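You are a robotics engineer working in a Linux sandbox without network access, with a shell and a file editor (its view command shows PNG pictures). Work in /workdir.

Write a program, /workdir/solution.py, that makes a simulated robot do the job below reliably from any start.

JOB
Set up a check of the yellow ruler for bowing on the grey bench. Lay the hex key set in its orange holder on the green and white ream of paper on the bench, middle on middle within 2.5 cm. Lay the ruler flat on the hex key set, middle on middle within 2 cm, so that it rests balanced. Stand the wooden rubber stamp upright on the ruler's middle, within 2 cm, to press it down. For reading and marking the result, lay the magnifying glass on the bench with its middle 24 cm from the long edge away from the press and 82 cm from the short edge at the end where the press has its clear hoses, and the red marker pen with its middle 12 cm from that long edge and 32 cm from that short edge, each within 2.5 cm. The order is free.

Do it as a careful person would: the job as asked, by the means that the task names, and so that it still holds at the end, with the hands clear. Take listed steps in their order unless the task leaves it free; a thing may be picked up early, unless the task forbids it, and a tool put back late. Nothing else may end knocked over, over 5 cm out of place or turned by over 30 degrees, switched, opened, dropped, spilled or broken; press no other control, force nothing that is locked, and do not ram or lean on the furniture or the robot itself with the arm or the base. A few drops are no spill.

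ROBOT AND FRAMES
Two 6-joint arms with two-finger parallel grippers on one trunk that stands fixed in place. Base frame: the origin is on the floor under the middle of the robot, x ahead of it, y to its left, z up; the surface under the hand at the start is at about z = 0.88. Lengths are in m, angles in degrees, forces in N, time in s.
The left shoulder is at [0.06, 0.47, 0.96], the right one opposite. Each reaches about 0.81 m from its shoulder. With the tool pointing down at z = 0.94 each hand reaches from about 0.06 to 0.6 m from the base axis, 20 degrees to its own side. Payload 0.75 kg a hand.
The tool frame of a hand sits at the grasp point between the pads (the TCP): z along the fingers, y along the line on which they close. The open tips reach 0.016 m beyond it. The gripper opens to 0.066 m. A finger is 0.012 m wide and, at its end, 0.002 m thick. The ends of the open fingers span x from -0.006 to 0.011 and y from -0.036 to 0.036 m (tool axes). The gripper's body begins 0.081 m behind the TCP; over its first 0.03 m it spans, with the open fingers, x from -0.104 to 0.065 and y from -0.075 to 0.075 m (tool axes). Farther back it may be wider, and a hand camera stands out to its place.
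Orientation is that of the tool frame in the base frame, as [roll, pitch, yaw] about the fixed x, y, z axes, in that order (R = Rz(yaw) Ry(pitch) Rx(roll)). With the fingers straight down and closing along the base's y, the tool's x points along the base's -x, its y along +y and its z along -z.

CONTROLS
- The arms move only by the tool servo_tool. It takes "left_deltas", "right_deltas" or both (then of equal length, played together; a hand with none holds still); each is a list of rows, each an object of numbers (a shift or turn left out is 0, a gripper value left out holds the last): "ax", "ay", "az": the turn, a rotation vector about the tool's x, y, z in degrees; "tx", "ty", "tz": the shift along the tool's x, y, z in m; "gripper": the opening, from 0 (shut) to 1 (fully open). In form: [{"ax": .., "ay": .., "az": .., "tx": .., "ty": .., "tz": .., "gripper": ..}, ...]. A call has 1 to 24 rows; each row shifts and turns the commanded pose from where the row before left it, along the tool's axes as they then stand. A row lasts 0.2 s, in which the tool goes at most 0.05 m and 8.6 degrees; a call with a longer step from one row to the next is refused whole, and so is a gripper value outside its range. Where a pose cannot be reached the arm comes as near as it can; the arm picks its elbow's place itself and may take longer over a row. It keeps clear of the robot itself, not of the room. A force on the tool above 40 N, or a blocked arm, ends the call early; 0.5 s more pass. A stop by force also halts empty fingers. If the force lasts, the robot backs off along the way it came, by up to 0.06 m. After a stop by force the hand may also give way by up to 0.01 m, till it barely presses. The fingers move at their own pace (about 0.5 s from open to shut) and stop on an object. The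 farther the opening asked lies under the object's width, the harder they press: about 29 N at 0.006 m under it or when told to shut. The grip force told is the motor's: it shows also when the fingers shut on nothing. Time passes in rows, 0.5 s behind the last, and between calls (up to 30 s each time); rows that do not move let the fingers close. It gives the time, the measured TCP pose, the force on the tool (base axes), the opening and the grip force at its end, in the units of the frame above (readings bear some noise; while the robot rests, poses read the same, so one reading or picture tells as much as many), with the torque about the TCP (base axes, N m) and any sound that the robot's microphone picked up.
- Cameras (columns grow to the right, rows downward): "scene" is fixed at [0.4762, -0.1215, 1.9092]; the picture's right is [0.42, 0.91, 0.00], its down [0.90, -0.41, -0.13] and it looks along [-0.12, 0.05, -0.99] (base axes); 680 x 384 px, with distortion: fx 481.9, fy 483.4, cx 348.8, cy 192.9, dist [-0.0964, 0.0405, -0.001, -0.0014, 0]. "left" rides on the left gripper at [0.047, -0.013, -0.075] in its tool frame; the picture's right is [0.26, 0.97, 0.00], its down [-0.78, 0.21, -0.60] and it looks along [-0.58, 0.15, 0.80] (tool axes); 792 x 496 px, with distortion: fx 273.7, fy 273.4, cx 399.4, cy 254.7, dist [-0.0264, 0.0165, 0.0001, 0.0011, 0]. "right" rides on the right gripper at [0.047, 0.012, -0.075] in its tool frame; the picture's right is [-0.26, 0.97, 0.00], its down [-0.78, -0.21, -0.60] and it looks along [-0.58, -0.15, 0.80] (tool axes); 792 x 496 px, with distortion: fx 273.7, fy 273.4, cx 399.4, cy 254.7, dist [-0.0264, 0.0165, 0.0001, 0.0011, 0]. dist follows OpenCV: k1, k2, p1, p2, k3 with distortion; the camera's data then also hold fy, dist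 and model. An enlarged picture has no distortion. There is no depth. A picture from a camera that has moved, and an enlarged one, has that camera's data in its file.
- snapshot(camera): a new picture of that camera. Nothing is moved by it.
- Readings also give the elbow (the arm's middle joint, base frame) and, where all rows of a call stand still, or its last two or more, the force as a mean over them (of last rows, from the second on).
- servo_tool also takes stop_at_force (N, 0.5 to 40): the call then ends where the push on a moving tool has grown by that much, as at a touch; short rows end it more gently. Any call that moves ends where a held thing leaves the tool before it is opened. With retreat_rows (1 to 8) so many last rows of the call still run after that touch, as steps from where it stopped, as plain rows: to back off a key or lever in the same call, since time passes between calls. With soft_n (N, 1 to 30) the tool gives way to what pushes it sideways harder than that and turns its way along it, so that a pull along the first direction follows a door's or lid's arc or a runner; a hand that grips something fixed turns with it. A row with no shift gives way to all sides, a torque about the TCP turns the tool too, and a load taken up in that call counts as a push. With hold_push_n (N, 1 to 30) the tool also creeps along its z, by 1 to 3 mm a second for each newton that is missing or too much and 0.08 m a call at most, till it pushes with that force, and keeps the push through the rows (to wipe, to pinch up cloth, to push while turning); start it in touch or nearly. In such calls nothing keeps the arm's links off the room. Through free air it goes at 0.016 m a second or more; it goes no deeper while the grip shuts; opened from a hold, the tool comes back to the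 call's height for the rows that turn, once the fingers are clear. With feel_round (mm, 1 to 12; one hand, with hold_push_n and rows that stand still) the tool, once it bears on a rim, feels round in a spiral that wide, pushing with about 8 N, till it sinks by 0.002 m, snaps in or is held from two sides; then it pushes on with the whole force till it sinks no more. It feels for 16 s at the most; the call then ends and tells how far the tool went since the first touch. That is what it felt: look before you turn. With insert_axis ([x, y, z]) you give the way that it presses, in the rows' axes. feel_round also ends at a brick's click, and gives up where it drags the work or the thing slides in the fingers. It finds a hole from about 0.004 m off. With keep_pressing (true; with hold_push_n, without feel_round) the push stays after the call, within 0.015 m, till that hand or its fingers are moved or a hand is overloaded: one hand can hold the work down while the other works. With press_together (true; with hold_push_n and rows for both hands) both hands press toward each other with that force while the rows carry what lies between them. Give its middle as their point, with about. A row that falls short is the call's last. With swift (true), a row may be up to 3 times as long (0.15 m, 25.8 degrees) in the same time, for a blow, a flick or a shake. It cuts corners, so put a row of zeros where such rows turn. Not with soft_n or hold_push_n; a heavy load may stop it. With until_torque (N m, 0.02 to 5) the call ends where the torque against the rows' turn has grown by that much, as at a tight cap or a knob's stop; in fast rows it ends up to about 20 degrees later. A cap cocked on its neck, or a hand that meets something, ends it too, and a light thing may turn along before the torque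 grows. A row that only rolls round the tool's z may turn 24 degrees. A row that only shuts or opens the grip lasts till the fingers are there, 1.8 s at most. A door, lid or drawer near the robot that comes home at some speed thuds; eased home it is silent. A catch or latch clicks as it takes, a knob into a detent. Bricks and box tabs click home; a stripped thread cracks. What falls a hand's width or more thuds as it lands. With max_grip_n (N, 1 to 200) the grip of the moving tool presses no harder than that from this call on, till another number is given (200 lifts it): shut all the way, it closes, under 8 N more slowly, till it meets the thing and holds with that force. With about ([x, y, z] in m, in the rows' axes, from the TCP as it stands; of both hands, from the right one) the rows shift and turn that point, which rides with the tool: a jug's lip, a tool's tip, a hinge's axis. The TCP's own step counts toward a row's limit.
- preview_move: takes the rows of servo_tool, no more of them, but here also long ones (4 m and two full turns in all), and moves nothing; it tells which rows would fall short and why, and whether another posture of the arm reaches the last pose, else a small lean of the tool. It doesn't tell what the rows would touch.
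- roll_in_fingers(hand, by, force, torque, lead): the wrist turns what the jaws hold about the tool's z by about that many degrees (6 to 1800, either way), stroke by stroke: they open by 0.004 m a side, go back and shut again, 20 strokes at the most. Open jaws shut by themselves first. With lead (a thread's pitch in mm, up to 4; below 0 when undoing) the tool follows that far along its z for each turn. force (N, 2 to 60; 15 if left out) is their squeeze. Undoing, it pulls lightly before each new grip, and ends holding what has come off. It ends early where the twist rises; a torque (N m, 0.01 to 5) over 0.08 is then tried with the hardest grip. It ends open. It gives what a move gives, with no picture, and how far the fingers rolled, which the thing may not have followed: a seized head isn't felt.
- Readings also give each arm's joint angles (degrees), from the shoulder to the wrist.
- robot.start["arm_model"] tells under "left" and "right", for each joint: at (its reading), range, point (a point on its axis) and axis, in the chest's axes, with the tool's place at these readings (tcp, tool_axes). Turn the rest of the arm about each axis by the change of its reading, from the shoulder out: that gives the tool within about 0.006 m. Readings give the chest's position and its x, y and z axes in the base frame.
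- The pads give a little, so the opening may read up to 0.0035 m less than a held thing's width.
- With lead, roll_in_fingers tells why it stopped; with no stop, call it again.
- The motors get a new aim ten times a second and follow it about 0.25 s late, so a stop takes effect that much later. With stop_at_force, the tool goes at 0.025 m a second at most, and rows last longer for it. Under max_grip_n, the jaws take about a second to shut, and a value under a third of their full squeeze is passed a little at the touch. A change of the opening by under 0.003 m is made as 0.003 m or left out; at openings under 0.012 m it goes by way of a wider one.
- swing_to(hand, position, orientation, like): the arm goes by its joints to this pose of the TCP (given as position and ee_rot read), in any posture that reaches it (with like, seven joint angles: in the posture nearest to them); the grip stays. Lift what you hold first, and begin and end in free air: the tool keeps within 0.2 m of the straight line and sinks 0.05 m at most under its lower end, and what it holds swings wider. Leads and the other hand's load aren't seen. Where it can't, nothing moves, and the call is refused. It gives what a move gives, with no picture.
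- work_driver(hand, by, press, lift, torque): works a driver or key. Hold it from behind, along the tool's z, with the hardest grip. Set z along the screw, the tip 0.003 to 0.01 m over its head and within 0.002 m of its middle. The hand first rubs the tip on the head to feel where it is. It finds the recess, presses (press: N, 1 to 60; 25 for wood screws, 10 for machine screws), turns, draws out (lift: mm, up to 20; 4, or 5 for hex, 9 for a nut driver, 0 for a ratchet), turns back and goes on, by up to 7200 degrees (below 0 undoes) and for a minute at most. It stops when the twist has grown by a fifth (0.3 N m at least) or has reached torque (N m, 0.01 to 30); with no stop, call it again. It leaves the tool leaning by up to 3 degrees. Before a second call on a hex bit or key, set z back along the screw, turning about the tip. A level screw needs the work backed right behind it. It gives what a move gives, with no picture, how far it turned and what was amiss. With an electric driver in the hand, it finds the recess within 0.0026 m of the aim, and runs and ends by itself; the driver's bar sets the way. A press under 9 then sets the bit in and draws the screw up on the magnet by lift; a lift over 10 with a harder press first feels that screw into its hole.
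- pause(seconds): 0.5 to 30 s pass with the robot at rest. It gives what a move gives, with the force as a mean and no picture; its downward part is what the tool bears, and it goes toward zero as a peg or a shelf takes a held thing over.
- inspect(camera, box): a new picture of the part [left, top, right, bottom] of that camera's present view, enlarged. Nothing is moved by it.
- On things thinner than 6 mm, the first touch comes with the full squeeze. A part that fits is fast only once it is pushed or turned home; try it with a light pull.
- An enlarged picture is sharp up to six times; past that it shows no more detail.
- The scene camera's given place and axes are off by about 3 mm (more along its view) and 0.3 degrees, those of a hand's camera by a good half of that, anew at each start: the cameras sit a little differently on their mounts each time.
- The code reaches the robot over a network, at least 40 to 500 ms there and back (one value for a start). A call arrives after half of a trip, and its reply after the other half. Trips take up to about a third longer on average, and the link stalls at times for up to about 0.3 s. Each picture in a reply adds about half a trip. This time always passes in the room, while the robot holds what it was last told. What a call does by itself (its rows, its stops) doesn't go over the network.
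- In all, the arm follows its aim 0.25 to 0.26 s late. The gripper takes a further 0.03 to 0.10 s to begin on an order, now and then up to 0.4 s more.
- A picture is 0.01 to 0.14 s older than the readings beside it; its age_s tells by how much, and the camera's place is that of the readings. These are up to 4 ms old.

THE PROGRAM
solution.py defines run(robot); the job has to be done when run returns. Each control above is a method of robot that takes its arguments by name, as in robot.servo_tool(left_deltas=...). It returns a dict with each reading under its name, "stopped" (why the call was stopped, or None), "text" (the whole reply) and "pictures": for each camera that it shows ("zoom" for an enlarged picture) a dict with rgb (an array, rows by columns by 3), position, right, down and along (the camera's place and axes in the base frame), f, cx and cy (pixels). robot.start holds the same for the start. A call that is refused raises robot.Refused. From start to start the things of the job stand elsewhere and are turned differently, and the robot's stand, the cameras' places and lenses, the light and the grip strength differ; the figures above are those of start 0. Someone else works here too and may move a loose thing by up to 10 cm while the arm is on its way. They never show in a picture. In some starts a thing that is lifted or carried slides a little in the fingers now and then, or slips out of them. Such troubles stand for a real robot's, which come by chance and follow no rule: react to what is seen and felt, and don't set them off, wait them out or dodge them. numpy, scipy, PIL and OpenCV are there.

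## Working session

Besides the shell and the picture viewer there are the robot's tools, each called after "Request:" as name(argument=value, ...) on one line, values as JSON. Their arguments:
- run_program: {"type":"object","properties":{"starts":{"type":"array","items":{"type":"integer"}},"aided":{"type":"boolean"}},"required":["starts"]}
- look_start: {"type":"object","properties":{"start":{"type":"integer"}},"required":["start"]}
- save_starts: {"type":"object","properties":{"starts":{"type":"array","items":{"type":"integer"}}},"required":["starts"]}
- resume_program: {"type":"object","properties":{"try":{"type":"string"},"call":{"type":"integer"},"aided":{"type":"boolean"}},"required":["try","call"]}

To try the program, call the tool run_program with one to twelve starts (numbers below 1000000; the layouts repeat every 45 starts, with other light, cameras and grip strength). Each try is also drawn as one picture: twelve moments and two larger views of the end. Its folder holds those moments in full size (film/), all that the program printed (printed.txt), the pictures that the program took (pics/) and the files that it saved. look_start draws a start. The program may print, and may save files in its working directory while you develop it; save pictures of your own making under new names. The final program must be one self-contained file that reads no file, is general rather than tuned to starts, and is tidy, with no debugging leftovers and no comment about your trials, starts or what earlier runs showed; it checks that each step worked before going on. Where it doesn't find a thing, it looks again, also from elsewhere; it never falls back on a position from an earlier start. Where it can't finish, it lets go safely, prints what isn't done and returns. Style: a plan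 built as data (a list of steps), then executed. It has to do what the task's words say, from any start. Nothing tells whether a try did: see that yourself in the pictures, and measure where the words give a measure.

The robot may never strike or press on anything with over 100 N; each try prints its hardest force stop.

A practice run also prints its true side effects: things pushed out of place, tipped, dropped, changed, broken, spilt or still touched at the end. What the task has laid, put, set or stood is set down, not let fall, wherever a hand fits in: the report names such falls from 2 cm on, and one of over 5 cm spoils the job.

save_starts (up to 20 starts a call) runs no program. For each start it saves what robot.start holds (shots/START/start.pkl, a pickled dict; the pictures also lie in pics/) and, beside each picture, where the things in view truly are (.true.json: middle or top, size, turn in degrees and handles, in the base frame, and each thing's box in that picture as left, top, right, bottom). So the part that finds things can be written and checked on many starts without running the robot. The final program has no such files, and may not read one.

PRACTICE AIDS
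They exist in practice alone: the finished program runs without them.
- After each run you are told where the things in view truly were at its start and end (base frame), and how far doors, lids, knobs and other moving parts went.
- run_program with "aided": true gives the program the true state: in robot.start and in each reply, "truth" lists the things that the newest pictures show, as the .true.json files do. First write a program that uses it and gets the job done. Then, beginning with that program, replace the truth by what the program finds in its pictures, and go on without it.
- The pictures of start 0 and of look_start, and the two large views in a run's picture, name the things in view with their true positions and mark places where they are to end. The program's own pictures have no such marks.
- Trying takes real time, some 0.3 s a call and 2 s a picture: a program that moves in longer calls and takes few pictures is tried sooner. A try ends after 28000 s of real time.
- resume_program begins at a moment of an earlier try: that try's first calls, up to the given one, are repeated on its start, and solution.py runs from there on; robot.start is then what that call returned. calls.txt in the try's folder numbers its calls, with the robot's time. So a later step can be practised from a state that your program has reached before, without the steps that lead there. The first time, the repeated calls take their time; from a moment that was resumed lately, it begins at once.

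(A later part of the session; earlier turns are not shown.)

```bash
cd /workdir && cat src/f_planner.py
```

```text
# ------------------------------------------------------------------------------------- planning

# How each thing is taken across its long side: its width there, the height of the pinch above its middle,
# how far the tips reach below the pinch, places along it, and how far from the best one (the first) is still good.
Grip = namedtuple("Grip", "width height depths places leeway")
GRIPS = {
    HEX: Grip(0.036, 0.005, (0.009, 0.002), (0, -0.015, 0.015, -0.03, 0.03, -0.042, 0.042), 0.025),
    RULER: Grip(0.034, 0.0, (0.0015,), (0, *(0.015 * k for k in range(-8, 9) if k)), 0.035),
    STAMP: Grip(0.030, 0.024, (0.011,), (0,), 1.0),
    GLASS: Grip(0.018, 0.0, (0.009,), (0.008, 0.02, 0.035), 0.02),
    MARKER: Grip(0.018, 0.0, (0.009,), (0, -0.03, 0.02, 0.035, -0.045, 0.05, -0.058, 0.06), 0.045),
}
HAND_POINTS = np.vstack([
    grid((-0.025, 0.025), np.linspace(-0.075, 0.075, 7), [-0.081]),
    grid((0.033, 0.062), (-0.028, 0, 0.028), (-0.06, -0.085)), grid([0.065], (-0.028, 0.028), [-0.11]),
    grid((-0.065, -0.104), (-0.03, 0, 0.03), [-0.081]), grid((-0.05, 0.05), (-0.04, 0.04), (-0.15, -0.2))])
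Move = namedtuple("Move", "cost arm name grasp end")


def finger_points(opening):
    profile = np.array(FINGER_BULK)
    back = np.array([0, 0.008, 0.016, 0.025, 0.035, 0.045, 0.055, 0.07])
    outer, low, high = (np.interp(back, profile[:, 0], profile[:, k]) for k in (2, 3, 4))
    return np.vstack([np.c_[x, side * (opening / 2 + outer), TIP - back] for x in (low, high) for side in (-1, 1)])


def overlap(name):
    """How far the tips reach below the thing's top."""
    return SHAPES[name].size[2] / 2 - GRIPS[name].height + GRIPS[name].depths[0]


def excess(value, scale):
    return (np.maximum(value, 0) / scale) ** 2


def room(points, things):
    """For each row of points, how far they stay from the things."""
    least = np.full(points.shape[:-2], 0.04)
    for thing in things:
        least = np.minimum(least, thing.distance(points).min(-1))
    return least


def grasps_of(name):
    """Poses of the tool in the thing's frame, and a cost for each."""
    grip = GRIPS[name]
    turns = np.arange(0, 360, 15 if name == STAMP else 180)
    leans = np.arange(-45, 66 if name == STAMP else 46, 7.5)
    place, depth, turn, lean = grid(grip.places, grip.depths, DEG * turns, DEG * leans).T
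    corner = np.maximum(0.006 - depth / 2, 0) * np.clip(lean / (15 * DEG), -1, 1)
    back = (depth - (0.006 - np.abs(corner)) * np.abs(np.sin(lean))) / np.cos(lean)
    pinch = np.c_[0.002 + corner, 0 * back, TIP - back]
    poses = pose_of(np.c_[place, 0 * place, 0 * place + grip.height], tool_turn(turn, lean)) @ pose_of(-pinch)
    costs = (((place - grip.places[0]) / grip.leeway) ** 2 + 0.6 * (lean / (45 * DEG)) ** 2
             + excess(-lean, 40 * DEG) + 1.0 * (depth < grip.depths[0]))
    clear = room(apply(poses, HAND_POINTS), [Thing(SHAPES[name], np.eye(4))]) > 0.004
    return poses[clear], costs[clear]


def finger_room(name, tools, level, obstacles):
    """Room beside the fingers, shut on the thing, whose underside is at that level."""
    return room(apply(tools, finger_points(GRIPS[name].width)),
                [thing for thing in obstacles if thing.top() > level + 0.002])


def hand_room(arm, tools, joints, obstacles):
    """Room round the hand's body and the forearm."""
    elbow, wrist = np.moveaxis(arm.chain(joints)[2][..., 2:4, :], -2, 0)
    forearm = np.moveaxis(np.linspace(elbow, wrist, 7), 0, -2) - 0.04 * UP
    points = np.concatenate([apply(tools, HAND_POINTS), forearm], -2)
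    return np.minimum(room(points, obstacles), points[..., 2].min(-1) - BENCH_Z)


def hold_costs(arm, name, grasps, poses, obstacles):
    """How awkward each grasp (rows) is with the thing at each pose (columns); infinite where it won't do."""
    tools = poses[None] @ grasps[:, None]
    costs = np.full(tools.shape[:2], np.inf)
    wrists = tools[..., :3, 3] - HAND * tools[..., :3, 2]
    near = np.linalg.norm(wrists - arm.shoulder, axis=-1) < UPPER_ARM + FOREARM + 0.02
    near[near] = (np.abs(arm.solve(tools[near]) - JOINT_RANGE.mean(0)) < np.ptp(JOINT_RANGE, axis=0) / 2 + 0.3).all(-1)
    if not near.any():
        return costs
    joints, above = (arm.joints_for(shifted(tools[near], rise * UP), 1) for rise in (0, overlap(name) + 0.015))
    reached = in_range(joints) & in_range(above)
    near[near], joints, above = reached, joints[reached], above[reached]
    levels = np.broadcast_to(apply(poses, SHAPES[name].corners)[..., 2].min(-1).round(3), near.shape)[near]
    beside = np.zeros(len(levels))
    for level in np.unique(levels):
        beside[levels == level] = finger_room(name, tools[near][levels == level], level, obstacles)
    body = hand_room(arm, tools[near], joints, obstacles)
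    cost = (excess(45 * DEG - above[:, 2], 14 * DEG) + excess(30 * DEG - joints[:, 4], 15 * DEG)
            + 0.5 * (joints[:, 3] / (70 * DEG)) ** 2 + 0.5 * (joints[:, 5] / (120 * DEG)) ** 2
            + excess(0.02 - beside, 0.007) + excess(0.025 - body, 0.012))
    costs[near] = np.where((beside > 0.005) & (body > 0.005), cost, np.inf)
    return costs


def lying_costs(name, poses, obstacles):
    """How tight it is for the thing at each pose."""
    points = apply(poses, SHAPES[name].skin)
    least = np.full(len(poses), 0.04)
    for thing in obstacles:
        beside = thing.top() > points[..., 2].min(-1) + 0.002
        least[beside] = np.minimum(least[beside], room(points[beside], [thing]))
    return np.where(least > 0.003, excess(0.016 - least, 0.007), np.inf)


def best_moves(name, takings, ends, end_costs, obstacles):
    """For each end, the best move there.  takings lists arms with their grasps and what each costs to take."""
    moves = [Move(np.inf, None, name, None, end) for end in ends]
    usable = np.flatnonzero(np.isfinite(end_costs))
    for arm, grasps, taking in takings:
        rows = np.argsort(taking)[:min(150, np.isfinite(taking).sum())]
        if len(rows) and len(usable):
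            costs = taking[rows, None] + hold_costs(arm, name, grasps[rows], ends[usable], obstacles) + end_costs[usable]
            for column, row, cost in zip(usable, rows[costs.argmin(0)], costs.min(0)):
                if cost < moves[column].cost:
                    moves[column] = Move(cost, arm, name, grasps[row], ends[column])
    return moves


def onward_costs(arms, name, starts, ends, end_costs, obstacles):
    """For each start, the cost of the best move to any of the ends."""
    grasps, grasp_costs = grasps_of(name)
    best, usable = np.full(len(starts), np.inf), np.isfinite(end_costs)
    for arm in arms if usable.any() else ():
        laying = grasp_costs + (hold_costs(arm, name, grasps, ends[usable], obstacles) + end_costs[usable]).min(1)
        rows = np.argsort(laying)[:min(24, np.isfinite(laying).sum())]
        if len(rows):
            best = np.minimum(best, (laying[rows, None] + hold_costs(arm, name, grasps[rows], starts, obstacles)).min(0))
    return best


def route(arm, goal, load, obstacles):
    """Joints along a low way to the goal, or to straight above it where it is tight there.  The hand and
    its load (points in the tool frame) pass over everything by a margin."""
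    start, end = arm.joints, arm.joints_for(goal)
    count = int(max(apart(arm.pose, goal) / 0.015, np.abs(end - start).max() / (4 * DEG))) + 3
    points = np.vstack([load, HAND_POINTS])
    for margin, fold in grid((0.025, 0.018, 0.011), DEG * np.array([0, 20, 40])):
        bow = np.outer(np.sin(np.linspace(0, np.pi, count)), (0, -fold / 2, fold, 0, 0, 0))
        poses = arm.true_pose(np.linspace(start, end, count) + bow)
        poses[:, 2, 3] = np.linspace(arm.pose[2, 3], goal[2, 3], count)
        for _ in range(60):
            spots = apply(poses, points)
            tight = np.minimum(room(spots, obstacles), spots[..., 2].min(-1) - BENCH_Z) < margin
            if not tight.any():
                break
            poses[np.convolve(tight, np.ones(5))[2:-2] > 0, 2, 3] += 0.004
        rising = [shifted(arm.pose, rise * UP) for rise in np.arange(0.01, poses[0, 2, 3] - arm.pose[2, 3], 0.01)]
        path = arm.joints_for(np.array([*rising, *poses]))
        if (path[:, 2] > CRANK + 7 * DEG).all() and np.abs(np.diff(path, axis=0)).max() < 45 * DEG:
            return path
    raise Trouble(f"there is no free way for the {arm.hand} hand")
```

```bash
cd /workdir && cat src/g_job.py
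```

```text
# ------------------------------------------------------------------------------------- the job

# A step lays a thing on another thing, or at distances from the bench's long and short edge.  It counts as
# done within the first distance (a good part of what is allowed), and may aim off by the second for room or reach.
Step = namedtuple("Step", "name onto within leeway")
PLAN = [
    Step(HEX, REAM, 0.019, 0.012),
    Step(MARKER, (0.12, 0.32), 0.021, 0.018),
    Step(RULER, HEX, 0.011, 0.0),
    Step(STAMP, RULER, 0.011, 0.0),
    Step(GLASS, (0.24, 0.82), 0.021, 0.018),
]
EASY, DETOUR, MOST_TRIES = 5.0, 4.0, 24
YAWS = DEG * np.arange(0, 360, 10)
Load = namedtuple("Load", "arm name grasp")


def crossing_costs(ruler_yaws, hex_yaws):
    """The ruler lies safest across both rails of the key holder."""
    angle = np.abs(wrapped(ruler_yaws - hex_yaws, np.pi))
    return np.where(angle > 28 * DEG, excess(65 * DEG - angle, 22 * DEG), np.inf)


class Job:
    def __init__(self, robot):
        self.scene = Scene(robot)
        self.arms = [Arm(robot, "left"), Arm(robot, "right")]
        self.load = None

    # ---- seeing

    def missing(self):
        return [name for name in SHAPES if name not in self.scene.things and not (self.load and name == self.load.name)]

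    def survey(self):
        """Brings the scene up to date, with the hand cameras too where the scene camera doesn't suffice."""
        scene, first = self.scene, not self.scene.things
        scene.look(self.blockers(self.load.arm) if self.load else [])
        if scene.edges is None:
            scene.measure_bench()
            scene.take_view(scene.view, "scene")
        for name in [name for name in SHAPES if name in scene.things]:
            scene.confirm(name)
        for name in self.missing():
            scene.search(name)
        if first:
            scene.survey_rest()
        for arm in self.arms if not self.load else ():
            for lookout in arm.lookouts:
                if not self.missing():
                    break
                self.travel(arm, lookout)
                scene.take_view(self.look(arm), arm.hand)
                for name in self.missing():
                    scene.search(name)
            self.park(arm)
        if self.missing():
            raise Trouble("not to be seen: " + ", ".join(self.missing()))

    def look(self, arm):
        """Matches the hand camera to the scene, where it shows enough of it, and learns the arm's errors
        from that.  Returns the view."""
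        scene, view = self.scene, arm.picture()
        if self.load:
            view.blockers.append(Thing(SHAPES[self.load.name], arm.pose @ inverse(self.load.grasp)))
        view.balance(scene.bench_points, scene.others())
        effects = arm.expect(arm.joints, view.eye)
        spread, start, blockers = effects @ arm.spread @ effects.T, view.pose, view.blockers
        doubt = np.sqrt(np.trace(spread[:3, :3])) / (view.eye[2] - BENCH_Z) + np.sqrt(np.trace(spread[3:, 3:]))
        information, share = fit_camera(view, [*scene.things.values(), *scene.cards], spread,
                                        int(np.clip(2 * doubt * view.focal[0], 20, 60)))
        if share > (0.4 if arm.calibrated else 0.65):
            arm.learn(effects, twist_between(start, view.pose), information)
        else:
            view.pose, view.blockers = start, blockers
        return view

    def calibrate(self, arm):
        for lookout in arm.lookouts:
            if not arm.calibrated:
                self.travel(arm, lookout)
                self.look(arm)
        if not arm.calibrated:
            raise Trouble(f"the {arm.hand} camera doesn't show the things where they were")

    def look_at(self, arm, name):
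        """Looks from the hand, and brings that thing's pose up to date.  Returns the view."""
        view, scene = self.look(arm), self.scene
        if name and agreement(view, scene.things[name], scene.others(name)) is not None:
            thing = Thing(SHAPES[name], scene.things[name].pose)
            if fit_thing(view, thing, scene.others(name), resting_spread(0.004, 0.05), 14) < 0.4:
                raise Trouble(f"the {name} is not where it was")
            scene.things[name] = thing
        return view

    def check_scene(self, arm):
        self.scene.look(self.blockers(arm))
        moved = self.scene.out_of_place()
        if moved:
            raise Trouble("not where it was: " + ", ".join(moved))

    def blockers(self, arm):
        held = [Thing(SHAPES[self.load.name], arm.pose @ inverse(self.load.grasp))] if self.load else []
        return [arm.bulk(), *held]

    def look_at_load(self, view):
        """Finds how the thing sits in the fingers now."""
        arm, name, grasp = self.load
        thing = view.blockers.pop()
        axes = np.kron(np.eye(2), arm.pose[:3, :3])
        spread = axes @ np.diag([0.008, 0.002, 0.006, 0.01, 0.08, 0.02]) ** 2 @ axes.T
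        if fit_thing(view, thing, [], spread, 30) > 0.5:
            self.load = Load(arm, name, inverse(thing.pose) @ arm.pose)

    # ---- choosing

    def goal(self, step):
        """The place for the thing's middle, and the level of what it rests on there."""
        if step.onto in SHAPES:
            base = self.scene.things[step.onto]
            return base.pose[:2, 3], base.top()
        return self.scene.bench_place(*step.onto), BENCH_Z

    def is_done(self, step):
        things = self.scene.things
        if step.name not in things or not self.is_ready(step):
            return False
        (place, level), thing = self.goal(step), things[step.name]
        return (np.linalg.norm(thing.pose[:2, 3] - place) < step.within and abs(thing.bottom() - level) < 0.0025
                and thing.pose[2, 2] > 0.99)

    def is_ready(self, step):
        if step.onto in SHAPES and step.onto not in self.scene.things:
            return False
        return all(self.is_done(earlier) for earlier in PLAN if earlier.name == step.onto)

    def takings(self, name, obstacles):
        if self.load and self.load.name == name:
            return [(self.load.arm, self.load.grasp[None], np.zeros(1))]
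        grasps, costs = grasps_of(name)
        start = self.scene.things[name].pose[None]
        return [(arm, grasps, costs + hold_costs(arm, name, grasps, start, obstacles)[:, 0]) for arm in self.arms]

    def ends(self, step, obstacles):
        """Poses that would fulfil the step, with their costs."""
        (x, y), level = self.goal(step)
        rings = [(0, 0)] + [(radius, angle) for radius in np.arange(0.006, step.leeway + 1e-6, 0.006)
                            for angle in np.arange(0, 2 * np.pi - 1e-6, np.pi / (3 if radius < 0.01 else 6))]
        ring, yaw = grid(np.arange(len(rings)), YAWS).T
        radius, angle = np.array(rings)[ring.astype(int)].T
        poses = SHAPES[step.name].lying_at(x + radius * np.cos(angle), y + radius * np.sin(angle), yaw, level)
        costs = (radius / 0.008) ** 2 + lying_costs(step.name, poses, obstacles)
        if step.name == HEX:
            costs += (crossing_costs(YAWS, yaw[:, None]) + self.ruler_costs(x, y, level + SHAPES[HEX].size[2])).min(1)
        elif step.name == RULER:
            costs += crossing_costs(yaw, heading(self.scene.things[HEX].pose))
        elif step.name == STAMP:
            costs += 0.6 * np.sin(yaw - heading(self.scene.things[RULER].pose)) ** 2
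        return poses, costs

    def ruler_costs(self, x, y, level):
        """How much harder than at the best it will be to lay the ruler there, for each yaw."""
        poses, obstacles = SHAPES[RULER].lying_at(x + 0 * YAWS, y, YAWS, level), [self.scene.things[REAM]]
        grasps, costs = grasps_of(RULER)
        direct, relayed = ([move.cost for move in best_moves(RULER, takings, poses, 0 * YAWS, obstacles)] for takings in (
            self.takings(RULER, obstacles), [(arm, grasps, costs + DETOUR) for arm in self.arms]))
        costs = np.minimum(np.minimum(direct, relayed), 50)
        return costs - costs.min()

    def spare_places(self, name, obstacles):
        """Free poses on the bench and on the ream, with their costs."""
        x, y, yaw = grid(np.arange(0.28, 0.62, 0.04), np.arange(-0.5, 0.51, 0.05), YAWS[::2]).T
        ream, places = self.scene.things[REAM], np.c_[x, y, 0 * x]
        on_ream = (np.abs(apply(inverse(ream.pose), places)[:, :2]) < ream.shape.size[:2] / 2 - 0.045).all(1)
        on_ream &= name not in (MARKER, GLASS)
        poses = SHAPES[name].lying_at(x, y, yaw, np.where(on_ream, ream.top(), BENCH_Z))
        poses = poses[self.scene.from_edges(places).min(1) > 0.06]
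        return poses, lying_costs(name, poses, obstacles)

    def direct_move(self, step, obstacles):
        return min(best_moves(step.name, self.takings(step.name, obstacles), *self.ends(step, obstacles), obstacles),
                   key=lambda move: move.cost)

    def move_aside(self, name, obstacles, onward):
        """The best move to a spare place; onward gives the later cost of each."""
        places, costs = self.spare_places(name, obstacles)
        places, costs = places[np.isfinite(costs)], costs[np.isfinite(costs)]
        costs += DETOUR + onward(places)
        costs[np.argsort(costs)[500:]] = np.inf
        return min(best_moves(name, self.takings(name, obstacles), places, costs, obstacles), key=lambda move: move.cost)

    def relay_move(self, step, obstacles):
        """A move to where the other hand, or another grasp, can take the thing on."""
        ends = self.ends(step, obstacles)
        return self.move_aside(step.name, obstacles,
                               lambda places: onward_costs(self.arms, step.name, places, *ends, obstacles))

    def clearing_move(self, name):
        """A move that only takes the thing, or what lies on it, away from the others."""
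        while name in self.scene.things and self.scene.lying_on(name):
            name = self.scene.lying_on(name)[0]
        things = [thing for key, thing in self.scene.things.items() if key != REAM]
        goals = np.array([self.goal(step)[0] for step in PLAN if self.is_ready(step)])

        def crowding(places):
            gaps = np.linalg.norm(places[:, None, :2, 3] - goals, axis=-1).min(1)
            return excess(0.2 - gaps, 0.04) + sum(excess(0.15 - apart(places, thing.pose), 0.04) for thing in things)

        return self.move_aside(name, self.scene.others(name), crowding)

    def next_move(self):
        """The first open step that is easy, else the least hard way on."""
        scene = self.scene
        steps = [step for step in PLAN if self.is_ready(step) and not self.is_done(step)
                 and not (self.load and step.name != self.load.name)]
        free = [step for step in steps if self.load or not scene.lying_on(step.name)]
        moves = []
        for step in free:
            moves.append(self.direct_move(step, scene.others(step.name)))
            if moves[-1].cost < EASY:
                return moves[-1]
        moves += [self.relay_move(step, scene.others(step.name)) for step in free]
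        if not any(np.isfinite(move.cost) for move in moves):
            moves = [self.clearing_move(name) for name in self.in_the_way(steps)]
        if not any(np.isfinite(move.cost) for move in moves):
            raise Trouble("no way was found to go on")
        return min(moves, key=lambda move: move.cost)

    def in_the_way(self, steps):
        """Things without which one of the steps could be done."""
        scene = self.scene
        if self.load:
            return [self.load.name]
        return [name for step in steps for name in scene.lying_on(step.name)] or [
            name for name in GRIPS for step in steps if name not in (step.name, step.onto) and np.isfinite(
                self.direct_move(step, [thing for thing in scene.others(step.name)
                                        if thing is not scene.things[name]]).cost)]

    # ---- moving

    def travel(self, arm, goal):
        points = finger_points(arm.width)
        if self.load:
            points = np.vstack([points, apply(inverse(self.load.grasp), SHAPES[self.load.name].skin)])
        arm.trim = np.zeros(6)
        arm.follow(route(arm, goal, points, self.scene.others()), 0.02 if self.load else 0.035)

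    def park(self, arm):
        if apart(arm.chain(arm.joints)[0], arm.rest_pose) > 0.05:
            self.travel(arm, arm.rest_pose)
            arm.swing_to(arm.rest_pose)

    def opening(self, name, tool, level):
        """Wide enough to be safe, with as much room outside the fingers as between them and the thing."""
        gap = finger_room(name, tool[None], level, self.scene.others(name))[0] / 2
        return GRIPS[name].width + 2 * np.clip(gap, 0.0035, 0.011)

    def check_load(self):
        arm, name, _ = self.load
        if abs(arm.width - GRIPS[name].width + 0.001) > 0.006:
            raise Trouble(f"the {name} is not in the {arm.hand} hand")

    def take(self, move):
        arm, name, things = move.arm, move.name, self.scene.things
        self.calibrate(arm)

        def tool(rise):
            return shifted(things[name].pose @ move.grasp, rise * UP)

        arm.grip(self.opening(name, tool(0), things[name].bottom()))
        self.travel(arm, tool(overlap(name) + 0.015))
        self.check_scene(arm)
        for rise in (None, overlap(name) + 0.006):
            self.look_at(arm, name)
            arm.settle_at(tool(arm.pose[2, 3] - tool(0)[2, 3]))
            if rise:
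                arm.line_to(tool(rise))
        if overlap(name) < SHAPES[name].size[2] - 0.002:
            arm.line_to(tool(0.003))
            if arm.pose[2, 3] > tool(0.01)[2, 3]:
                raise Trouble(f"the fingers don't get down beside the {name}")
            arm.settle_at(tool(0), 0.002)
        else:
            arm.settle_at(tool(0.006))
            if not arm.lower_till_touch(tool(0.006), 0.02):
                raise Trouble(f"the fingers don't touch down beside the {name}")
            arm.ease_off()
        arm.grip(0)
        self.load = Load(arm, name, move.grasp)
        self.check_load()
        del things[name]

    def lay(self, move, base):
        arm, name, things = move.arm, move.name, self.scene.things
        relative = inverse(things[base].pose) @ move.end if base else None

        def tool(rise):
            return shifted((things[base].pose @ relative if base else move.end) @ self.load.grasp, rise * UP)

        self.travel(arm, tool(0.018))
        self.check_scene(arm)
        for rise in (0.012, 0.006):
            self.check_load()
            self.look_at_load(self.look_at(arm, base))
            arm.settle_at(tool(arm.pose[2, 3] - tool(0)[2, 3]))
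            arm.line_to(tool(rise))
        arm.settle_at(tool(0.006))
        if not arm.lower_till_touch(tool(0.006), 0.022):
            raise Trouble(f"the {name} doesn't touch down")
        arm.ease_off()
        self.check_load()
        things[name] = Thing(SHAPES[name], tool(0) @ inverse(self.load.grasp))
        self.let_go()

    def let_go(self):
        arm, name, _ = self.load
        arm.grip(self.opening(name, arm.pose, self.scene.things[name].bottom()))
        self.load = None
        arm.line_to(shifted(arm.pose, (overlap(name) + 0.008) * UP), 0.008)

    def recover(self):
        """After trouble: an empty hand opens a little, and a loaded one gets out of the scene camera's way."""
        if self.load:
            arm, name, grasp = self.load
            if name in self.scene.things or arm.width < GRIPS[name].width - 0.007:
                arm.grip(arm.width + 0.012)
                self.load = None
            else:
                self.travel(arm, pose_of(arm.pose[:3, 3] * (0.5, 0.5, 1) + (0.2, 0.5 * arm.shoulder[1], 0.04),
                                         arm.pose[:3, :3]))

    def run(self):
        for arm in self.arms:
            arm.swing_to(arm.rest_pose)
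        for _ in range(MOST_TRIES):
            try:
                for arm in self.arms:
                    if not (self.load and self.load.arm is arm):
                        self.park(arm)
                self.survey()
                if all(self.is_done(step) for step in PLAN):
                    break
                move = self.next_move()
                print(f"The {move.arm.hand} hand moves the {move.name}.")
                if not self.load:
                    self.take(move)
                level = apply(move.end, SHAPES[move.name].corners)[:, 2].min()
                self.lay(move, next((name for name, thing in self.scene.things.items()
                                     if abs(thing.top() - level) < 0.001), None))
            except Trouble as trouble:
                print(f"Trouble: {trouble}.")
                self.recover()
        left = [step.name for step in PLAN if not self.is_done(step)]
        print("Not done: " + ", ".join(left) + "." if left else "All is done.")


def run(robot):
    Job(robot).run()
```

```bash
cd /workdir && cat dev_hooks.py build.py lib.py t_plan.py; ls runs
```

```text
# ---- DEV
import pickle,time,traceback
np.set_printoptions(precision=1,suppress=True,linewidth=170)
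LAG=[]; LOG=open('dev.txt','w'); ST=dict(n=0,t=0,truth={},calls=0); U=np.r_[[1e3]*3,[1/DEG]*3]
def log(*a): print(f"[{ST['calls']} t{ST['t']:.0f}]",*a,file=LOG,flush=True)
_print=print
def print(*a,**k):
    if 'file' not in k: log('>>>',*a)
    if 'file' in k or not str(a[0]).startswith('The '): _print(*a,**k)
class Spy:
    def __init__(s,r): s.r=r; s.start=r.start
    def __getattr__(s,n):
        if n=='Refused': return s.r.Refused
        def f(**k):
            o=getattr(s.r,n)(**k); ST['calls']+=1
            if 't' in o: ST['t']=o['t']; ST['last']=o
            for t in o.get('truth') or []: ST['truth'][t['name']]=t
            if o.get('stopped') or 'hear' in o.get('text','') or 'sound' in o.get('text',''): log('STOP/SOUND',n,o.get('stopped'),o['text'][:300].replace('\n',' / '))
            return o
        return f
def draw(view,things):
    im=view.image[:,:,::-1].astype('u1').copy()
    for b in view.blockers:
        for s in b.shape.solids:
            a,e,_=s.outline(apply(inverse(b.pose),view.eye[None])[0])
            for p,q in zip(apply(b.pose,a),apply(b.pose,e)):
                px,ok=view.project(p+np.linspace(0,1,20)[:,None]*(q-p))
                for u in px[ok]: cv2.circle(im,tuple(u.round().astype(int)),0,(255,255,0),-1)
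    for t in things:
        pts,off,_=match_outline(view,t,[o for o in things if o is not t],6)
        for u,o in zip(view.project(pts)[0],off):
            cv2.circle(im,tuple(u.round().astype(int)),1,(0,0,255) if not np.isfinite(o) else (255,0,0) if abs(o)<2.5 else (255,0,255),-1)
    return im
def save(view,things,tag):
    ST['n']+=1; cv2.imwrite(f"v{ST['n']:03d}_{tag}.jpg",draw(view,things),[1,80]); return ST['n']
def wrap(cls,name):
    def deco(f):
        old=getattr(cls,name); setattr(cls,name,lambda self,*a,**k:f(old,self,*a,**k))
    return deco
_fc=fit_camera
def fit_camera(view,things,spread,reach):
    p=view.pose; info,share=_fc(view,things,spread,reach); n=save(view,things,'hand')
    post=np.linalg.inv(np.linalg.inv(spread)+info)
    log(f'  look v{n} reach {reach} share {share:.2f} moved',twist_between(p,view.pose)*U,'sd',np.sqrt(np.diag(post))*U,'grey',view.grey.round()); return info,share
@wrap(Job,'look_at')
def _(old,s,arm,name):
    b=s.scene.things.get(name); v=old(s,arm,name)
    log('    shares',{k[:3]:round(float(a),2) for k,t in s.scene.things.items() if (a:=agreement(v,t,s.scene.others(k))) is not None},'target moved',(twist_between(b.pose,s.scene.things[name].pose)*U)[[0,1,5]] if b else '')
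    return v
@wrap(Job,'look_at_load')
def _(old,s,view):
    g=s.load.grasp; old(s,view); t=Thing(SHAPES[s.load.name],s.load.arm.pose@inverse(s.load.grasp))
    n=save(view,[t],'load'); log(f'    load v{n} share',agreement(view,t,[]),'change in tool axes',twist_between(inverse(g),inverse(s.load.grasp))*U,'width %.1f'%(s.load.arm.width*1e3))
@wrap(Job,'survey')
def _(old,s):
    try: old(s)
    finally:
        n=save(s.scene.view,list(s.scene.things.values()),'scene'); o=''
        for k,t in s.scene.things.items():
            o+=f' {k[:3]}:{t.pose[0,3]:.3f},{t.pose[1,3]:.3f},{t.bottom():.3f},{heading(t.pose)/DEG:.0f}'
            if k in ST['truth']: o+=str((t.pose[:3,3]-ST['truth'][k]['centre'])*1e3)
        log(f'survey v{n}',o); log('   miss',{st.name[:3]:round(1e3*float(np.linalg.norm(s.scene.things[st.name].pose[:2,3]-s.goal(st)[0]))) for st in PLAN if st.name in s.scene.things and s.is_ready(st)})
@wrap(Job,'next_move')
def _(old,s):
    m=old(s); z=m.grasp[:3,2]
    log(f"MOVE {m.name} {m.arm.hand} cost {m.cost:.1f} lean {np.arccos(-z[2])/DEG*np.sign(-m.grasp[2,0] or 1):.0f} s {m.grasp[0,3]*1e3:.0f} to",m.end[:3,3]*1e3,f"yaw {heading(m.end)/DEG:.0f}"); return m
@wrap(Arm,'settle_at')
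def _(old,s,pose,*a):
    c=ST['calls']; old(s,pose,*a); log('    settled in',ST['calls']-c,twist_between(pose,s.pose)*U,'trim',s.trim/DEG*10)
@wrap(Arm,'line_to')
def _(old,s,pose,*a):
    d=twist_between(s.pose,pose)[:3]*1e3; old(s,pose,*a); log('      line',d,'off',twist_between(pose,s.pose)*U)
@wrap(Job,'travel')
def _(old,s,arm,goal):
    old(s,arm,goal); log('  travelled',arm.hand,'off',twist_between(goal,arm.pose)*U,'q',(arm.joints/DEG).round())
@wrap(Arm,'follow')
def _(old,s,path,*a):
    b=s.joints
    try: old(s,path,*a)
    finally: LAG.append(dict(hand=s.hand,before=b,path=np.array(path),after=s.joints,cmd=s.solve(s.command),way=s.way,trim=s.trim,g=s.weight_torques(s.joints),touch='zs' in ST,call=ST['calls'],width=s.width))
    if 'zs' in ST: ST['zs'].append(s.pose[:3,3]*1e3)
@wrap(Arm,'lower_till_touch')
def _(old,s,pose,deep):
    ST['zs']=[s.pose[:3,3]*1e3]
    try: return old(s,pose,deep)
    finally:
        z=np.array(ST.pop('zs'))-pose[:3,3]*1e3; log('    touch z',z[:,2]+6,'xy',z[-1,:2])
@wrap(Arm,'grip')
def _(old,s,o):
    p=s.pose; old(s,o); log(f'    grip {o*1e3:.1f} -> {s.width*1e3:.1f} f',ST['last'][s.hand+'_grasp_force'],'moved',twist_between(p,s.pose)*U)
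@wrap(Job,'check_scene')
def _(old,s,arm):
    try: old(s,arm)
    finally:
        v=s.scene.view; n=save(v,list(s.scene.things.values()),'check')
        log(f'    check v{n}',{k[:3]:round(float(a),2) for k,t in s.scene.things.items() if (a:=agreement(v,t,s.scene.others(k))) is not None})
@wrap(Arm,'measure_mount')
def _(old,s,view):
    m=old(s,view); log('    mount',(m-view.pose)[:3,3]*1e3); return m
def run(robot):
    try: Job(Spy(robot)).run()
    except Exception: log(traceback.format_exc()); raise
    finally: pickle.dump(LAG,open('lag.pkl','wb'))
import glob,sys
s=''.join(open(f).read()+('\n' if i else '') for i,f in enumerate(sorted(glob.glob('/workdir/src/[a-z]_*.py'))))
import re
s=re.sub(r'\n{2,}(# -{10,} [a-z ]+\n)',r'\n\n\n\1',s).rstrip()+'\n'
if 'dev' in sys.argv: s+='\n\n'+open('/workdir/dev_hooks.py').read()
open('/workdir/solution.py','w').write(s); compile(s,'solution.py','exec'); print(len(s.splitlines()),'lines')
import glob
for _f in sorted(glob.glob('/workdir/src/[a-z]_*.py')): exec(compile(open(_f).read(),_f,'exec'))
np.set_printoptions(precision=3,suppress=True,linewidth=170)
def draw(view,things,reach=4,scale=1):
    im=cv2.resize(view.image[:,:,::-1].astype('u1'),None,fx=scale,fy=scale,interpolation=cv2.INTER_CUBIC)
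    for b in view.blockers:
        for s in b.shape.solids:
            a,e,_=s.outline(apply(inverse(b.pose),view.eye[None])[0])
            for p,q in zip(apply(b.pose,a),apply(b.pose,e)):
                px,ok=view.project(p+np.linspace(0,1,30)[:,None]*(q-p))
                for u in px[ok]: cv2.circle(im,tuple(((u+.5)*scale-.5).round().astype(int)),0,(255,255,0),-1)
    for t in things:
        pts,off,_=match_outline(view,t,[o for o in things if o is not t],reach)
        for u,o in zip(view.project(pts)[0],off):
            cv2.circle(im,tuple(((u+.5)*scale-.5).round().astype(int)),1,(0,0,255) if not np.isfinite(o) else (255,0,0) if abs(o)<2 else (255,0,255),-1)
    return im
def true_things(truth):
    out={}
    for t in truth:
        if t['name'] in SHAPES: out[t['name']]=Thing(SHAPES[t['name']],SHAPES[t['name']].lying_at(t['centre'][0],t['centre'][1],(t['yaw']-180)*DEG))
    return out
def tcp_of(r,h): return pose_of(r[h+'_position'],Rotation.from_euler('xyz',r[h+'_ee_rot'],degrees=True).as_matrix())
from lib import *
import json,pickle,sys,time
class R0:
    start={h+k:v for h in('left','right') for k,v in(('_position',[.1,.28 if h=='left' else -.28,1.12]),('_ee_rot',[180,0,180]),('_width',.066))}
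def setup(s):
    tr=json.load(open(f'shots/{s}/pics/000_scene.true.json'))['things']; b=[t for t in tr if t['name']=='layout bench'][0]['top']
    J=Job(R0()); S=J.scene; S.things=true_things(tr); S.edges=np.array([(-1,0,.35-b[0]),(0,1,b[1]+.8)])
    S.clutter=[Thing(Shape((0,0,0),[block((-.12,.12),(-.1625,.1625),(0,.032))]),pose_of((b[0]+.045,b[1]-.165,.88)))]
    for a in J.arms: a.joints=a.solve(a.rest_pose)
    return J
def desc(m):
    z=m.grasp[:3,2]; lean=np.arccos(-z[2])/DEG*np.sign(-m.grasp[2,0] or 1)
    return f"{m.name[:3]}/{m.arm.hand[0]} c{m.cost:.1f} l{lean:.0f} s{m.grasp[0,3]*1e3:.0f} y{wrapped(heading(m.end))/DEG:.0f}"
def sim(J):
    o=''
    for k in range(10):
        if all(J.is_done(st) for st in PLAN): return o
        try:
            m=J.next_move(); st=[x for x in PLAN if x.name==m.name][0]; off=np.linalg.norm(m.end[:2,3]-J.goal(st)[0])
            o+=desc(m)+(f' o{off*1e3:.0f}' if off>.001 else '')+' | '
            a=m.arm; T=J.scene.things; fp=finger_points(.05)
            route(a,shifted(T[m.name].pose@m.grasp,(overlap(m.name)+.015)*UP),fp,J.scene.others())
            a.joints=a.joints_for(T[m.name].pose@m.grasp); del T[m.name]
            route(a,shifted(m.end@m.grasp,.018*UP),np.vstack([fp,apply(inverse(m.grasp),SHAPES[m.name].skin)]),J.scene.others())
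            T[m.name]=Thing(SHAPES[m.name],m.end); a.joints=a.joints_for(shifted(m.end@m.grasp,(overlap(m.name)+.008)*UP))
            route(a,a.rest_pose,fp,J.scene.others()); a.joints=a.solve(a.rest_pose)
        except Trouble as e: return o+' !!! '+str(e)
    return o+' !!! loop'
if __name__=='__main__':
    for s in eval(sys.argv[1]):
        t0=time.time(); print(s,sim(setup(s)),round(time.time()-t0),flush=True)
002_start1
005_start0
006_start0
007_start0
008_start0
008_start12
008_start5
009_start23
010_start29
011_start14
011_start17
011_start22
011_start23
011_start25
011_start26
011_start3
011_start7
012_start2
013_start1
013_start2
013_start24
013_start33
```

```bash
cd /workdir && ls runs/013_start1 | head -50 | tr '\n' ' '; head -c 7000 runs/013_start1/dev.txt
```

```text
calls.txt dev.txt film film.png lag.pkl pics printed.txt solution.py v001_scene.jpg v002_hand.jpg v003_check.jpg v004_hand.jpg v005_hand.jpg v006_check.jpg v007_hand.jpg v008_load.jpg v009_hand.jpg v010_load.jpg v011_scene.jpg v012_check.jpg v013_scene.jpg v014_check.jpg v015_scene.jpg v016_check.jpg v017_scene.jpg v018_check.jpg v019_scene.jpg v020_check.jpg v021_scene.jpg v022_check.jpg v023_scene.jpg v024_check.jpg v025_scene.jpg v026_check.jpg v027_scene.jpg v028_check.jpg v029_scene.jpg v030_check.jpg v031_scene.jpg v032_check.jpg v033_scene.jpg v034_check.jpg v035_hand.jpg v036_scene.jpg v037_check.jpg v038_scene.jpg v039_check.jpg v040_scene.jpg v041_check.jpg v042_scene.jpg [11 t4] survey v1  rea:0.524,0.034,0.880,-0 hex:0.357,0.242,0.881,-0 rul:0.378,-0.166,0.880,-0 rub:0.445,-0.246,0.880,0 mag:0.380,-0.393,0.880,-0 mar:0.469,0.382,0.880,-0
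[11 t4]    miss {'hex': 267, 'mar': 202, 'mag': 160}
[11 t4] MOVE hex key set left cost 0.6 lean 30 s -1 to [524.2  33.5 946.5] yaw -40
[11 t4] >>> The left hand moves the hex key set.
[12 t16]   travelled left off [-1.5 -0.2  1.  -0.1 -0.  -0.2] q [-48.  20.  55.  -4. 114. -24.]
[13 t16]     mount [1.6 0.2 0.8]
[13 t16]   look v2 reach 60 share 0.97 moved [-1.  -7.5  0.6 -1.3 -1.  -0.4] sd [0.6 0.7 0.5 0.1 0.1 0.1] grey [174. 174. 171.]
[14 t18]     grip 58.0 -> 58.0 f 0.0 moved [ 0.4  0.2 -0.   0.1  0.2  0.2]
[15 t23]   travelled left off [ 0.8  1.4 11.9  0.   0.   0.1] q [-48.  -6. 124.  31.  47. -67.]
[16 t23]     check v3 {'rea': 1.0, 'hex': 0.84, 'rul': 1.0, 'rub': 0.74, 'mag': 1.0, 'mar': 0.93}
[17 t23]   look v4 reach 60 share 1.00 moved [-3.8  1.3 -0.9  0.1 -0.1 -0.4] sd [1.1 0.4 0.8 0.2 0.1 0.2] grey [196. 205. 202.]
[17 t23]     shares {'hex': 1.0, 'mar': 0.94} target moved [0.1 0.  0.2]
[18 t25]       line [ 2.9 -2.3  0. ] off [-1.3 -0.4 -1.  -0.   0.2 -0. ]
[21 t28]     settled in 4 [-0.  -1.2  0.  -0.  -0.1 -0.1] trim [ 0.6 -0.2 -2.  -2.9  0.2  3. ]
[22 t28]   look v5 reach 20 share 1.00 moved [ 0.1  0.3  0.  -0.  -0.  -0. ] sd [0.9 0.4 0.7 0.2 0.1 0.2] grey [202. 213. 210.]
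[22 t28]     shares {'hex': 1.0, 'mar': 1.0} target moved [-0.2 -0.   0.1]
[23 t30]       line [-0.3  0.9  0. ] off [-0.1 -0.7 -0.4 -0.1  0.2 -0.2]
[23 t30]     settled in 1 [-0.1 -0.7 -0.4 -0.1  0.2 -0.2] trim [ 0.6 -0.2 -2.  -2.9  0.2  3. ]
[24 t31]       line [  0.1   0.7 -19.9] off [ 0.2 -0.6 -0.4  0.   0.2  0.1]
[25 t32]       line [ -0.2   0.6 -20.6] off [-0.7 -0.   1.1 -0.   0.3 -0.1]
[26 t33]       line [ 0.7  0.  -4.1] off [-0.5 -0.5  0.6  0.1  0.3 -0.3]
[26 t33]     settled in 1 [-0.5 -0.5  0.6  0.1  0.3 -0.3] trim [ 0.6 -0.2 -2.  -2.9  0.2  3. ]
[27 t35]     grip 0.0 -> 35.6 f 30.8 moved [ 0.2  0.4 -0.2 -0.  -0.5  0.3]
[29 t42]   travelled left off [-1.  -0.1 16.8 -0.1 -0.2 -0.1] q [-43.  39.  49.   2.  63.  -4.]
[30 t42]     check v6 {'rea': 1.0, 'rul': 1.0, 'rub': 0.74, 'mag': 1.0, 'mar': 0.91}
[31 t42]   look v7 reach 38 share 0.98 moved [ 0.8 -0.5 -1.1  0.1  0.  -0. ] sd [1.  0.9 0.6 0.2 0.2 0.2] grey [169. 168. 165.]
[31 t42]     shares {'rea': 1.0, 'rul': 1.0, 'rub': 0.89} target moved [ 0.2  0.  -0. ]
[31 t42]     load v8 share 0.9634146341463414 change in tool axes [-0.9  0.2  0.9  0.   0.1 -0.1] width 35.6
[32 t44]       line [-0.6  1.2  0. ] off [-0.7 -0.  -5.9  0.4  0.4 -0. ]
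[33 t45]     settled in 2 [ 0.3 -0.9 -0.5 -0.3 -0.3 -0.1] trim [ 0.4 -3.1 -1.9 -0.3  0.1  0.2]
[34 t46]       line [ -0.3   0.9 -20.8] off [-0.1 -0.6  2.4 -0.5 -0.3  0. ]
[35 t46]   look v9 reach 20 share 0.98 moved [-0.  -0.3  0.4  0.1  0.   0.1] sd [1.  0.8 0.5 0.1 0.1 0.2] grey [170. 169. 167.]
[35 t46]     shares {'rea': 1.0, 'rul': 1.0} target moved [ 0.1  0.1 -0.1]
[35 t46]     load v10 share 0.9390243902439024 change in tool axes [-0.   0.  -0.   0.   0.  -0.1] width 35.6
[36 t48]       line [0.2 0.7 0. ] off [ 0.2 -0.6  1.8 -0.2 -0.3  0.4]
[39 t51]     settled in 4 [ 0.1  0.3  0.1 -0.   0.1  0. ] trim [ 0.9  0.2 -0.4  0.5  0.9  1.5]
[40 t52]       line [-0.1 -0.3 -8.8] off [ 0.2  0.5  1.4  0.2 -0.4  0.1]
[41 t53]       line [-0.2 -0.5 -1.4] off [-0.1  0.1  1.   0.2 -0.2  0.1]
[41 t53]     settled in 1 [-0.1  0.1  1.   0.2 -0.2  0.1] trim [ 0.9  0.2 -0.4  0.5  0.9  1.5]
[47 t60]     touch z [ 7.   4.3  2.8  0.4  0.1 -0.6 -0.7] xy [ 0.7 -0.4]
[49 t62]     grip 58.0 -> 58.5 f 0.0 moved [-0.3 -0.4  0.5 -0.1  0.2  0. ]
[50 t64]       line [ 0.  0. 26.] off [-0.1  0.8 -4.8  0.3  0.2  0.1]
[52 t73]   travelled left off [-1.2 -0.9 -1.9 -0.2 -0.  -0. ] q [-78. -30. 108.  -0. 104.  -8.]
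[60 t74] survey v11  rea:0.524,0.034,0.880,-0 rul:0.378,-0.166,0.880,-0 rub:0.445,-0.246,0.880,0 mag:0.380,-0.393,0.880,-0 mar:0.469,0.382,0.880,-0 hex:0.525,0.034,0.933,-40
[60 t74]    miss {'hex': 1, 'mar': 203, 'rul': 248, 'mag': 159}
[60 t74] MOVE marker pen left cost 0.2 lean 15 s 1 to [395.1 193.5 889. ] yaw -20
[60 t74] >>> The left hand moves the marker pen.
[61 t82]     grip 40.0 -> 40.6 f 0.1 moved [-0.3 -1.8  0.9 -0.2  0.  -0.3]
[63 t89]   travelled left off [-1.  -0.6  3.  -0.   0.2 -0.2] q [-13.   7. 108.   4.  53. -15.]
[64 t89]     check v12 {'rea': 1.0, 'rul': 1.0, 'rub': 0.74, 'mag': 1.0, 'hex': 0.3}
[64 t89] >>> Trouble: not where it was: hex key set.
[66 t97]   travelled left off [-0.8  0.4 -1.3  0.2  0.  -0.1] q [-77. -30. 107.   0. 105.  -8.]
[74 t98] survey v13  rea:0.524,0.034,0.880,-0 rul:0.378,-0.166,0.880,-0 rub:0.445,-0.246,0.880,0 mag:0.380,-0.393,0.880,-0 mar:0.469,0.382,0.880,-0 hex:0.525,0.034,0.933,-40
[74 t98]    miss {'hex': 1, 'mar': 203, 'rul': 249, 'mag': 159}
[74 t98] MOVE marker pen left cost 0.2 lean 15 s 1 to [395.1 193.5 889. ] yaw -20
[74 t98] >>> The left hand moves the marker pen.
[75 t106]     grip 40.0 -> 40.6 f 0.1 moved [ 0.1 -1.8  1.1 -0.4 -0.  -0.1]
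[77 t113]   travelled left off [-1.4 -0.9  4.  -0.   0.3 -0.1] q [-13.   7. 107.   4.  53. -16.]
[78 t113]     check v14 {'rea': 1.0, 'rul': 1.0, 'rub': 0.74, 'mag': 1.0, 'hex': 0.31}
[78 t113] >>> Trouble: not where it was: hex key set.
[80 t121]   travelled left off [ 0.6  2.1 -1.3 -0.   0.1  0.1] q [-77. -31. 108.  -0. 105.  -7.]
[88 t122] survey v15  rea:0.524,0.034,0.880,-0 rul:0.378,-0.166,0.880,-0 rub:0.445,-0.246,0.880,0 mag:0.380,-0.393,0.880,-0 mar:0.469,0.382,0.880,-0 hex:0.525,0.034,0.933,-40
[88 t122]    miss {'hex': 1, 'mar': 203, 'rul': 249, 'mag': 159}
[88 t122] MOVE marker pen left cost 0.2 lean 15 s 1 to [395.1 193.5 889. ] yaw -20
[88 t122] >>> The left hand moves the marker pen.
[89 t129]     grip 40.0 -> 40.6 f 0.0 moved [ 0.1 -2.2  1.2 -0.2 -0.2 -0.1]
[91 t136]   travelled left off [ 0.5 -1.6  4.8 -0.  -0.1 -0.2] q [-13.   7. 107.   4.  53. -16.]
[92 t136]     check v16 {'rea': 1.0, 'rul': 1.0, 'rub': 0.74, 'mag': 1.0, 'hex': 0.3}
[92 t136] >>> Trouble: not where it was: hex key set.
[94 t144]   travelled left off [ 0.2  0.5 -3.   0.2  0.  -0. ] q [-77. -30. 108.   0. 105.  -8.]
[102 t145] survey v17  rea:0.524,0.034,0.880,-0 rul:0.378,-0.166,0.880,-0 rub:0.445,-0.246,0.880,-0 mag:0.380,-0.393,0.880,-0 mar:0.469,0.382,0.880,-0 hex:0.525,0.034,0.933,-40
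[102 t145]    miss {'hex': 1, 'mar': 203, 'rul': 249, 'mag': 159}
[102 t145] MOVE marker pen left cost 0.2 lean 15 s 1 to [395.1 193.5 889. ] yaw -20
[102 t145] >>> The left hand moves the marker pen.
[103 t152]     grip 40.0 -> 40.6 f 0.0 moved [-0.1 -1.5  1.2 -0.4 -0.1  0. ]
[105 t160]   travelled left off [-0.5  0.3  5.  -0.  -0.  -0.1] q [-13.   7. 107.   4.  53. -15.]
[106 t160]     check v18 {'rea': 1.0, 'rul': 1.0, 'rub': 0.74, 'mag': 1.0, 'hex': 0.32}
[106 t160] >>> Trouble: not where it was: hex key set.
[108 t167]   travelled left off [ 1.6  0.4 -1.   0.  -0.1  0.2] q [-77. -30. 107.   0. 105.  -7.]
[116 t168] survey v19  rea:0.524,0.034,0.880,-0 rul:0.378,-0.166,0.88
```

```bash
cd /workdir && grep -n "MOVE\|Trouble\|touch\|STOP\|load v" runs/013_start24/dev.txt | head -60 | cut -c1-260
```

```text
3:[12 t4] MOVE hex key set left cost 1.2 lean 23 s -15 to [493.   19.7 946.5] yaw -50
28:[30 t37]     load v8 share 1.0 change in tool axes [-0.3  0.3 -0.8  0.   0.1  0.1] width 35.4
34:[33 t39]     load v10 share 0.9999999999999999 change in tool axes [-0.   0.  -0.1  0.   0.1 -0.1] width 35.4
40:[44 t50]     touch z [ 3.8  1.1 -0.4 -0.7 -0.9] xy [ 1.1 -1.1]
46:[57 t64] MOVE marker pen left cost 0.0 lean 0 s 2 to [386.4 199.4 889. ] yaw -40
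62:[72 t88]     touch z [5.1 4.3 2.7 2.5 2.5] xy [1.  0.3]
68:[77 t95]     load v17 share 0.5570443777283598 change in tool axes [ 0.1  0.4  2.8 -0.  -0.2  0.3] width 15.6
74:[82 t100]     load v19 share 0.7677797151603367 change in tool axes [-0.3 -0.1  0.3 -0.  -0.1  0.1] width 15.6
80:[91 t109]     touch z [ 5.5  4.7  2.9  0.  -1.1 -1.1] xy [ 0.3 -0.4]
86:[103 t120] MOVE magnifying glass right cost 1.3 lean 30 s 7 to [ 497.8 -301.2  889. ] yaw 40
99:[115 t138] >>> Trouble: the magnifying glass is not where it was.
103:[124 t144] MOVE magnifying glass right cost 1.4 lean 30 s 7 to [ 497.8 -301.2  889. ] yaw 40
119:[143 t167]     touch z [7.  3.2 1.2 1.2 1.  1. ] xy [0.7 0.2]
125:[149 t176]     load v31 share 0.5046484392354929 change in tool axes [ 1.3 -0.  -0.   0.  -1.2  0.5] width 17.2
131:[154 t181]     load v33 share 0.6222222222222222 change in tool axes [0.1 0.  0.3 0.  0.2 0.2] width 17.2
137:[162 t189]     touch z [6.1 6.5 2.8 2.8 2.8] xy [ 1.7 -0.1]
143:[175 t201] MOVE ruler right cost 6.9 lean 15 s -87 to [493.8  20.2 961.5] yaw 50
159:[188 t219]     touch z [5.4 4.9 3.6 3.6] xy [-0.4  0. ]
165:[194 t229]     load v40 share 0.9999999999999998 change in tool axes [-0.2  1.9  3.  -0.1  0.4 -1.4] width 33.0
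171:[201 t236]     load v42 share 0.9703760184871111 change in tool axes [-1.  -0.   0.5  0.   0.1  0. ] width 33.0
177:[216 t250]     touch z [  6.8   5.4   3.5  -0.2  -1.9  -2.9  -5.   -6.2  -7.7 -11.3 -12.6 -12.9] xy [-0.2 -0.3]
178:[216 t250] >>> Trouble: the ruler doesn't touch down.
182:[223 t256] MOVE ruler right cost 0.0 lean 16 s -89 to [494.   20.1 961.5] yaw 50
188:[226 t261]     load v46 share 0.9523065828508357 change in tool axes [ -3.7  -1.5 -15.6   0.1 -10.1   0.9] width 33.0
194:[233 t267]     load v48 share 0.9716386987257966 change in tool axes [ 0.7 -0.1 -0.2  0.   0.1  0.1] width 33.0
200:[255 t289]     touch z [  6.    4.4   1.7   1.6  -1.8  -6.4  -7.2  -9.1 -12.6 -11.1 -14.6 -14.7] xy [-0.4 -0.4]
201:[255 t289] >>> Trouble: the ruler doesn't touch down.
205:[262 t294] MOVE ruler right cost 1.0 lean 6 s -86 to [493.9  20.1 961.5] yaw 50
211:[265 t299]     load v52 share 0.9249540668471143 change in tool axes [  0.3  -0.2 -17.4   0.  -11.5   0.1] width 33.0
217:[272 t306]     load v54 share 0.4594594594594595 change in tool axes [0. 0. 0. 0. 0. 0.] width 33.0
223:[285 t321]     touch z [-29.3 -29.7 -29.7] xy [-29.4 -33.4]
225:[288 t324] STOP/SOUND servo_tool stopped in row 3 (right hand): the force on the tool passed its limit at 50 N (the readings are from after the stop); the commanded pose is now the measured one t: 324.4 / left_position: [0.0997, 0.2799, 1.118] / left_ee_ro
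226:[288 t324] >>> Trouble: the right arm stopped: stopped in row 3 (right hand): the force on the tool passed its limit at 50 N (the readings are from after the stop); the commanded pose is now the measured one.
227:[288 t324] >>> Trouble: there is no free way for the right hand.
228:[288 t324] >>> Trouble: there is no free way for the right hand.
229:[288 t324] >>> Trouble: there is no free way for the right hand.
230:[288 t324] >>> Trouble: there is no free way for the right hand.
231:[288 t324] >>> Trouble: there is no free way for the right hand.
232:[288 t324] >>> Trouble: there is no free way for the right hand.
233:[288 t324] >>> Trouble: there is no free way for the right hand.
234:[288 t324] >>> Trouble: there is no free way for the right hand.
235:[288 t324] >>> Trouble: there is no free way for the right hand.
236:[288 t324] >>> Trouble: there is no free way for the right hand.
237:[288 t324] >>> Trouble: there is no free way for the right hand.
238:[288 t324] >>> Trouble: there is no free way for the right hand.
239:[288 t324] >>> Trouble: there is no free way for the right hand.
240:[288 t324] >>> Trouble: there is no free way for the right hand.
241:[288 t324] >>> Trouble: there is no free way for the right hand.
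242:[288 t324] >>> Trouble: there is no free way for the right hand.
243:[288 t324] >>> Trouble: there is no free way for the right hand.
```

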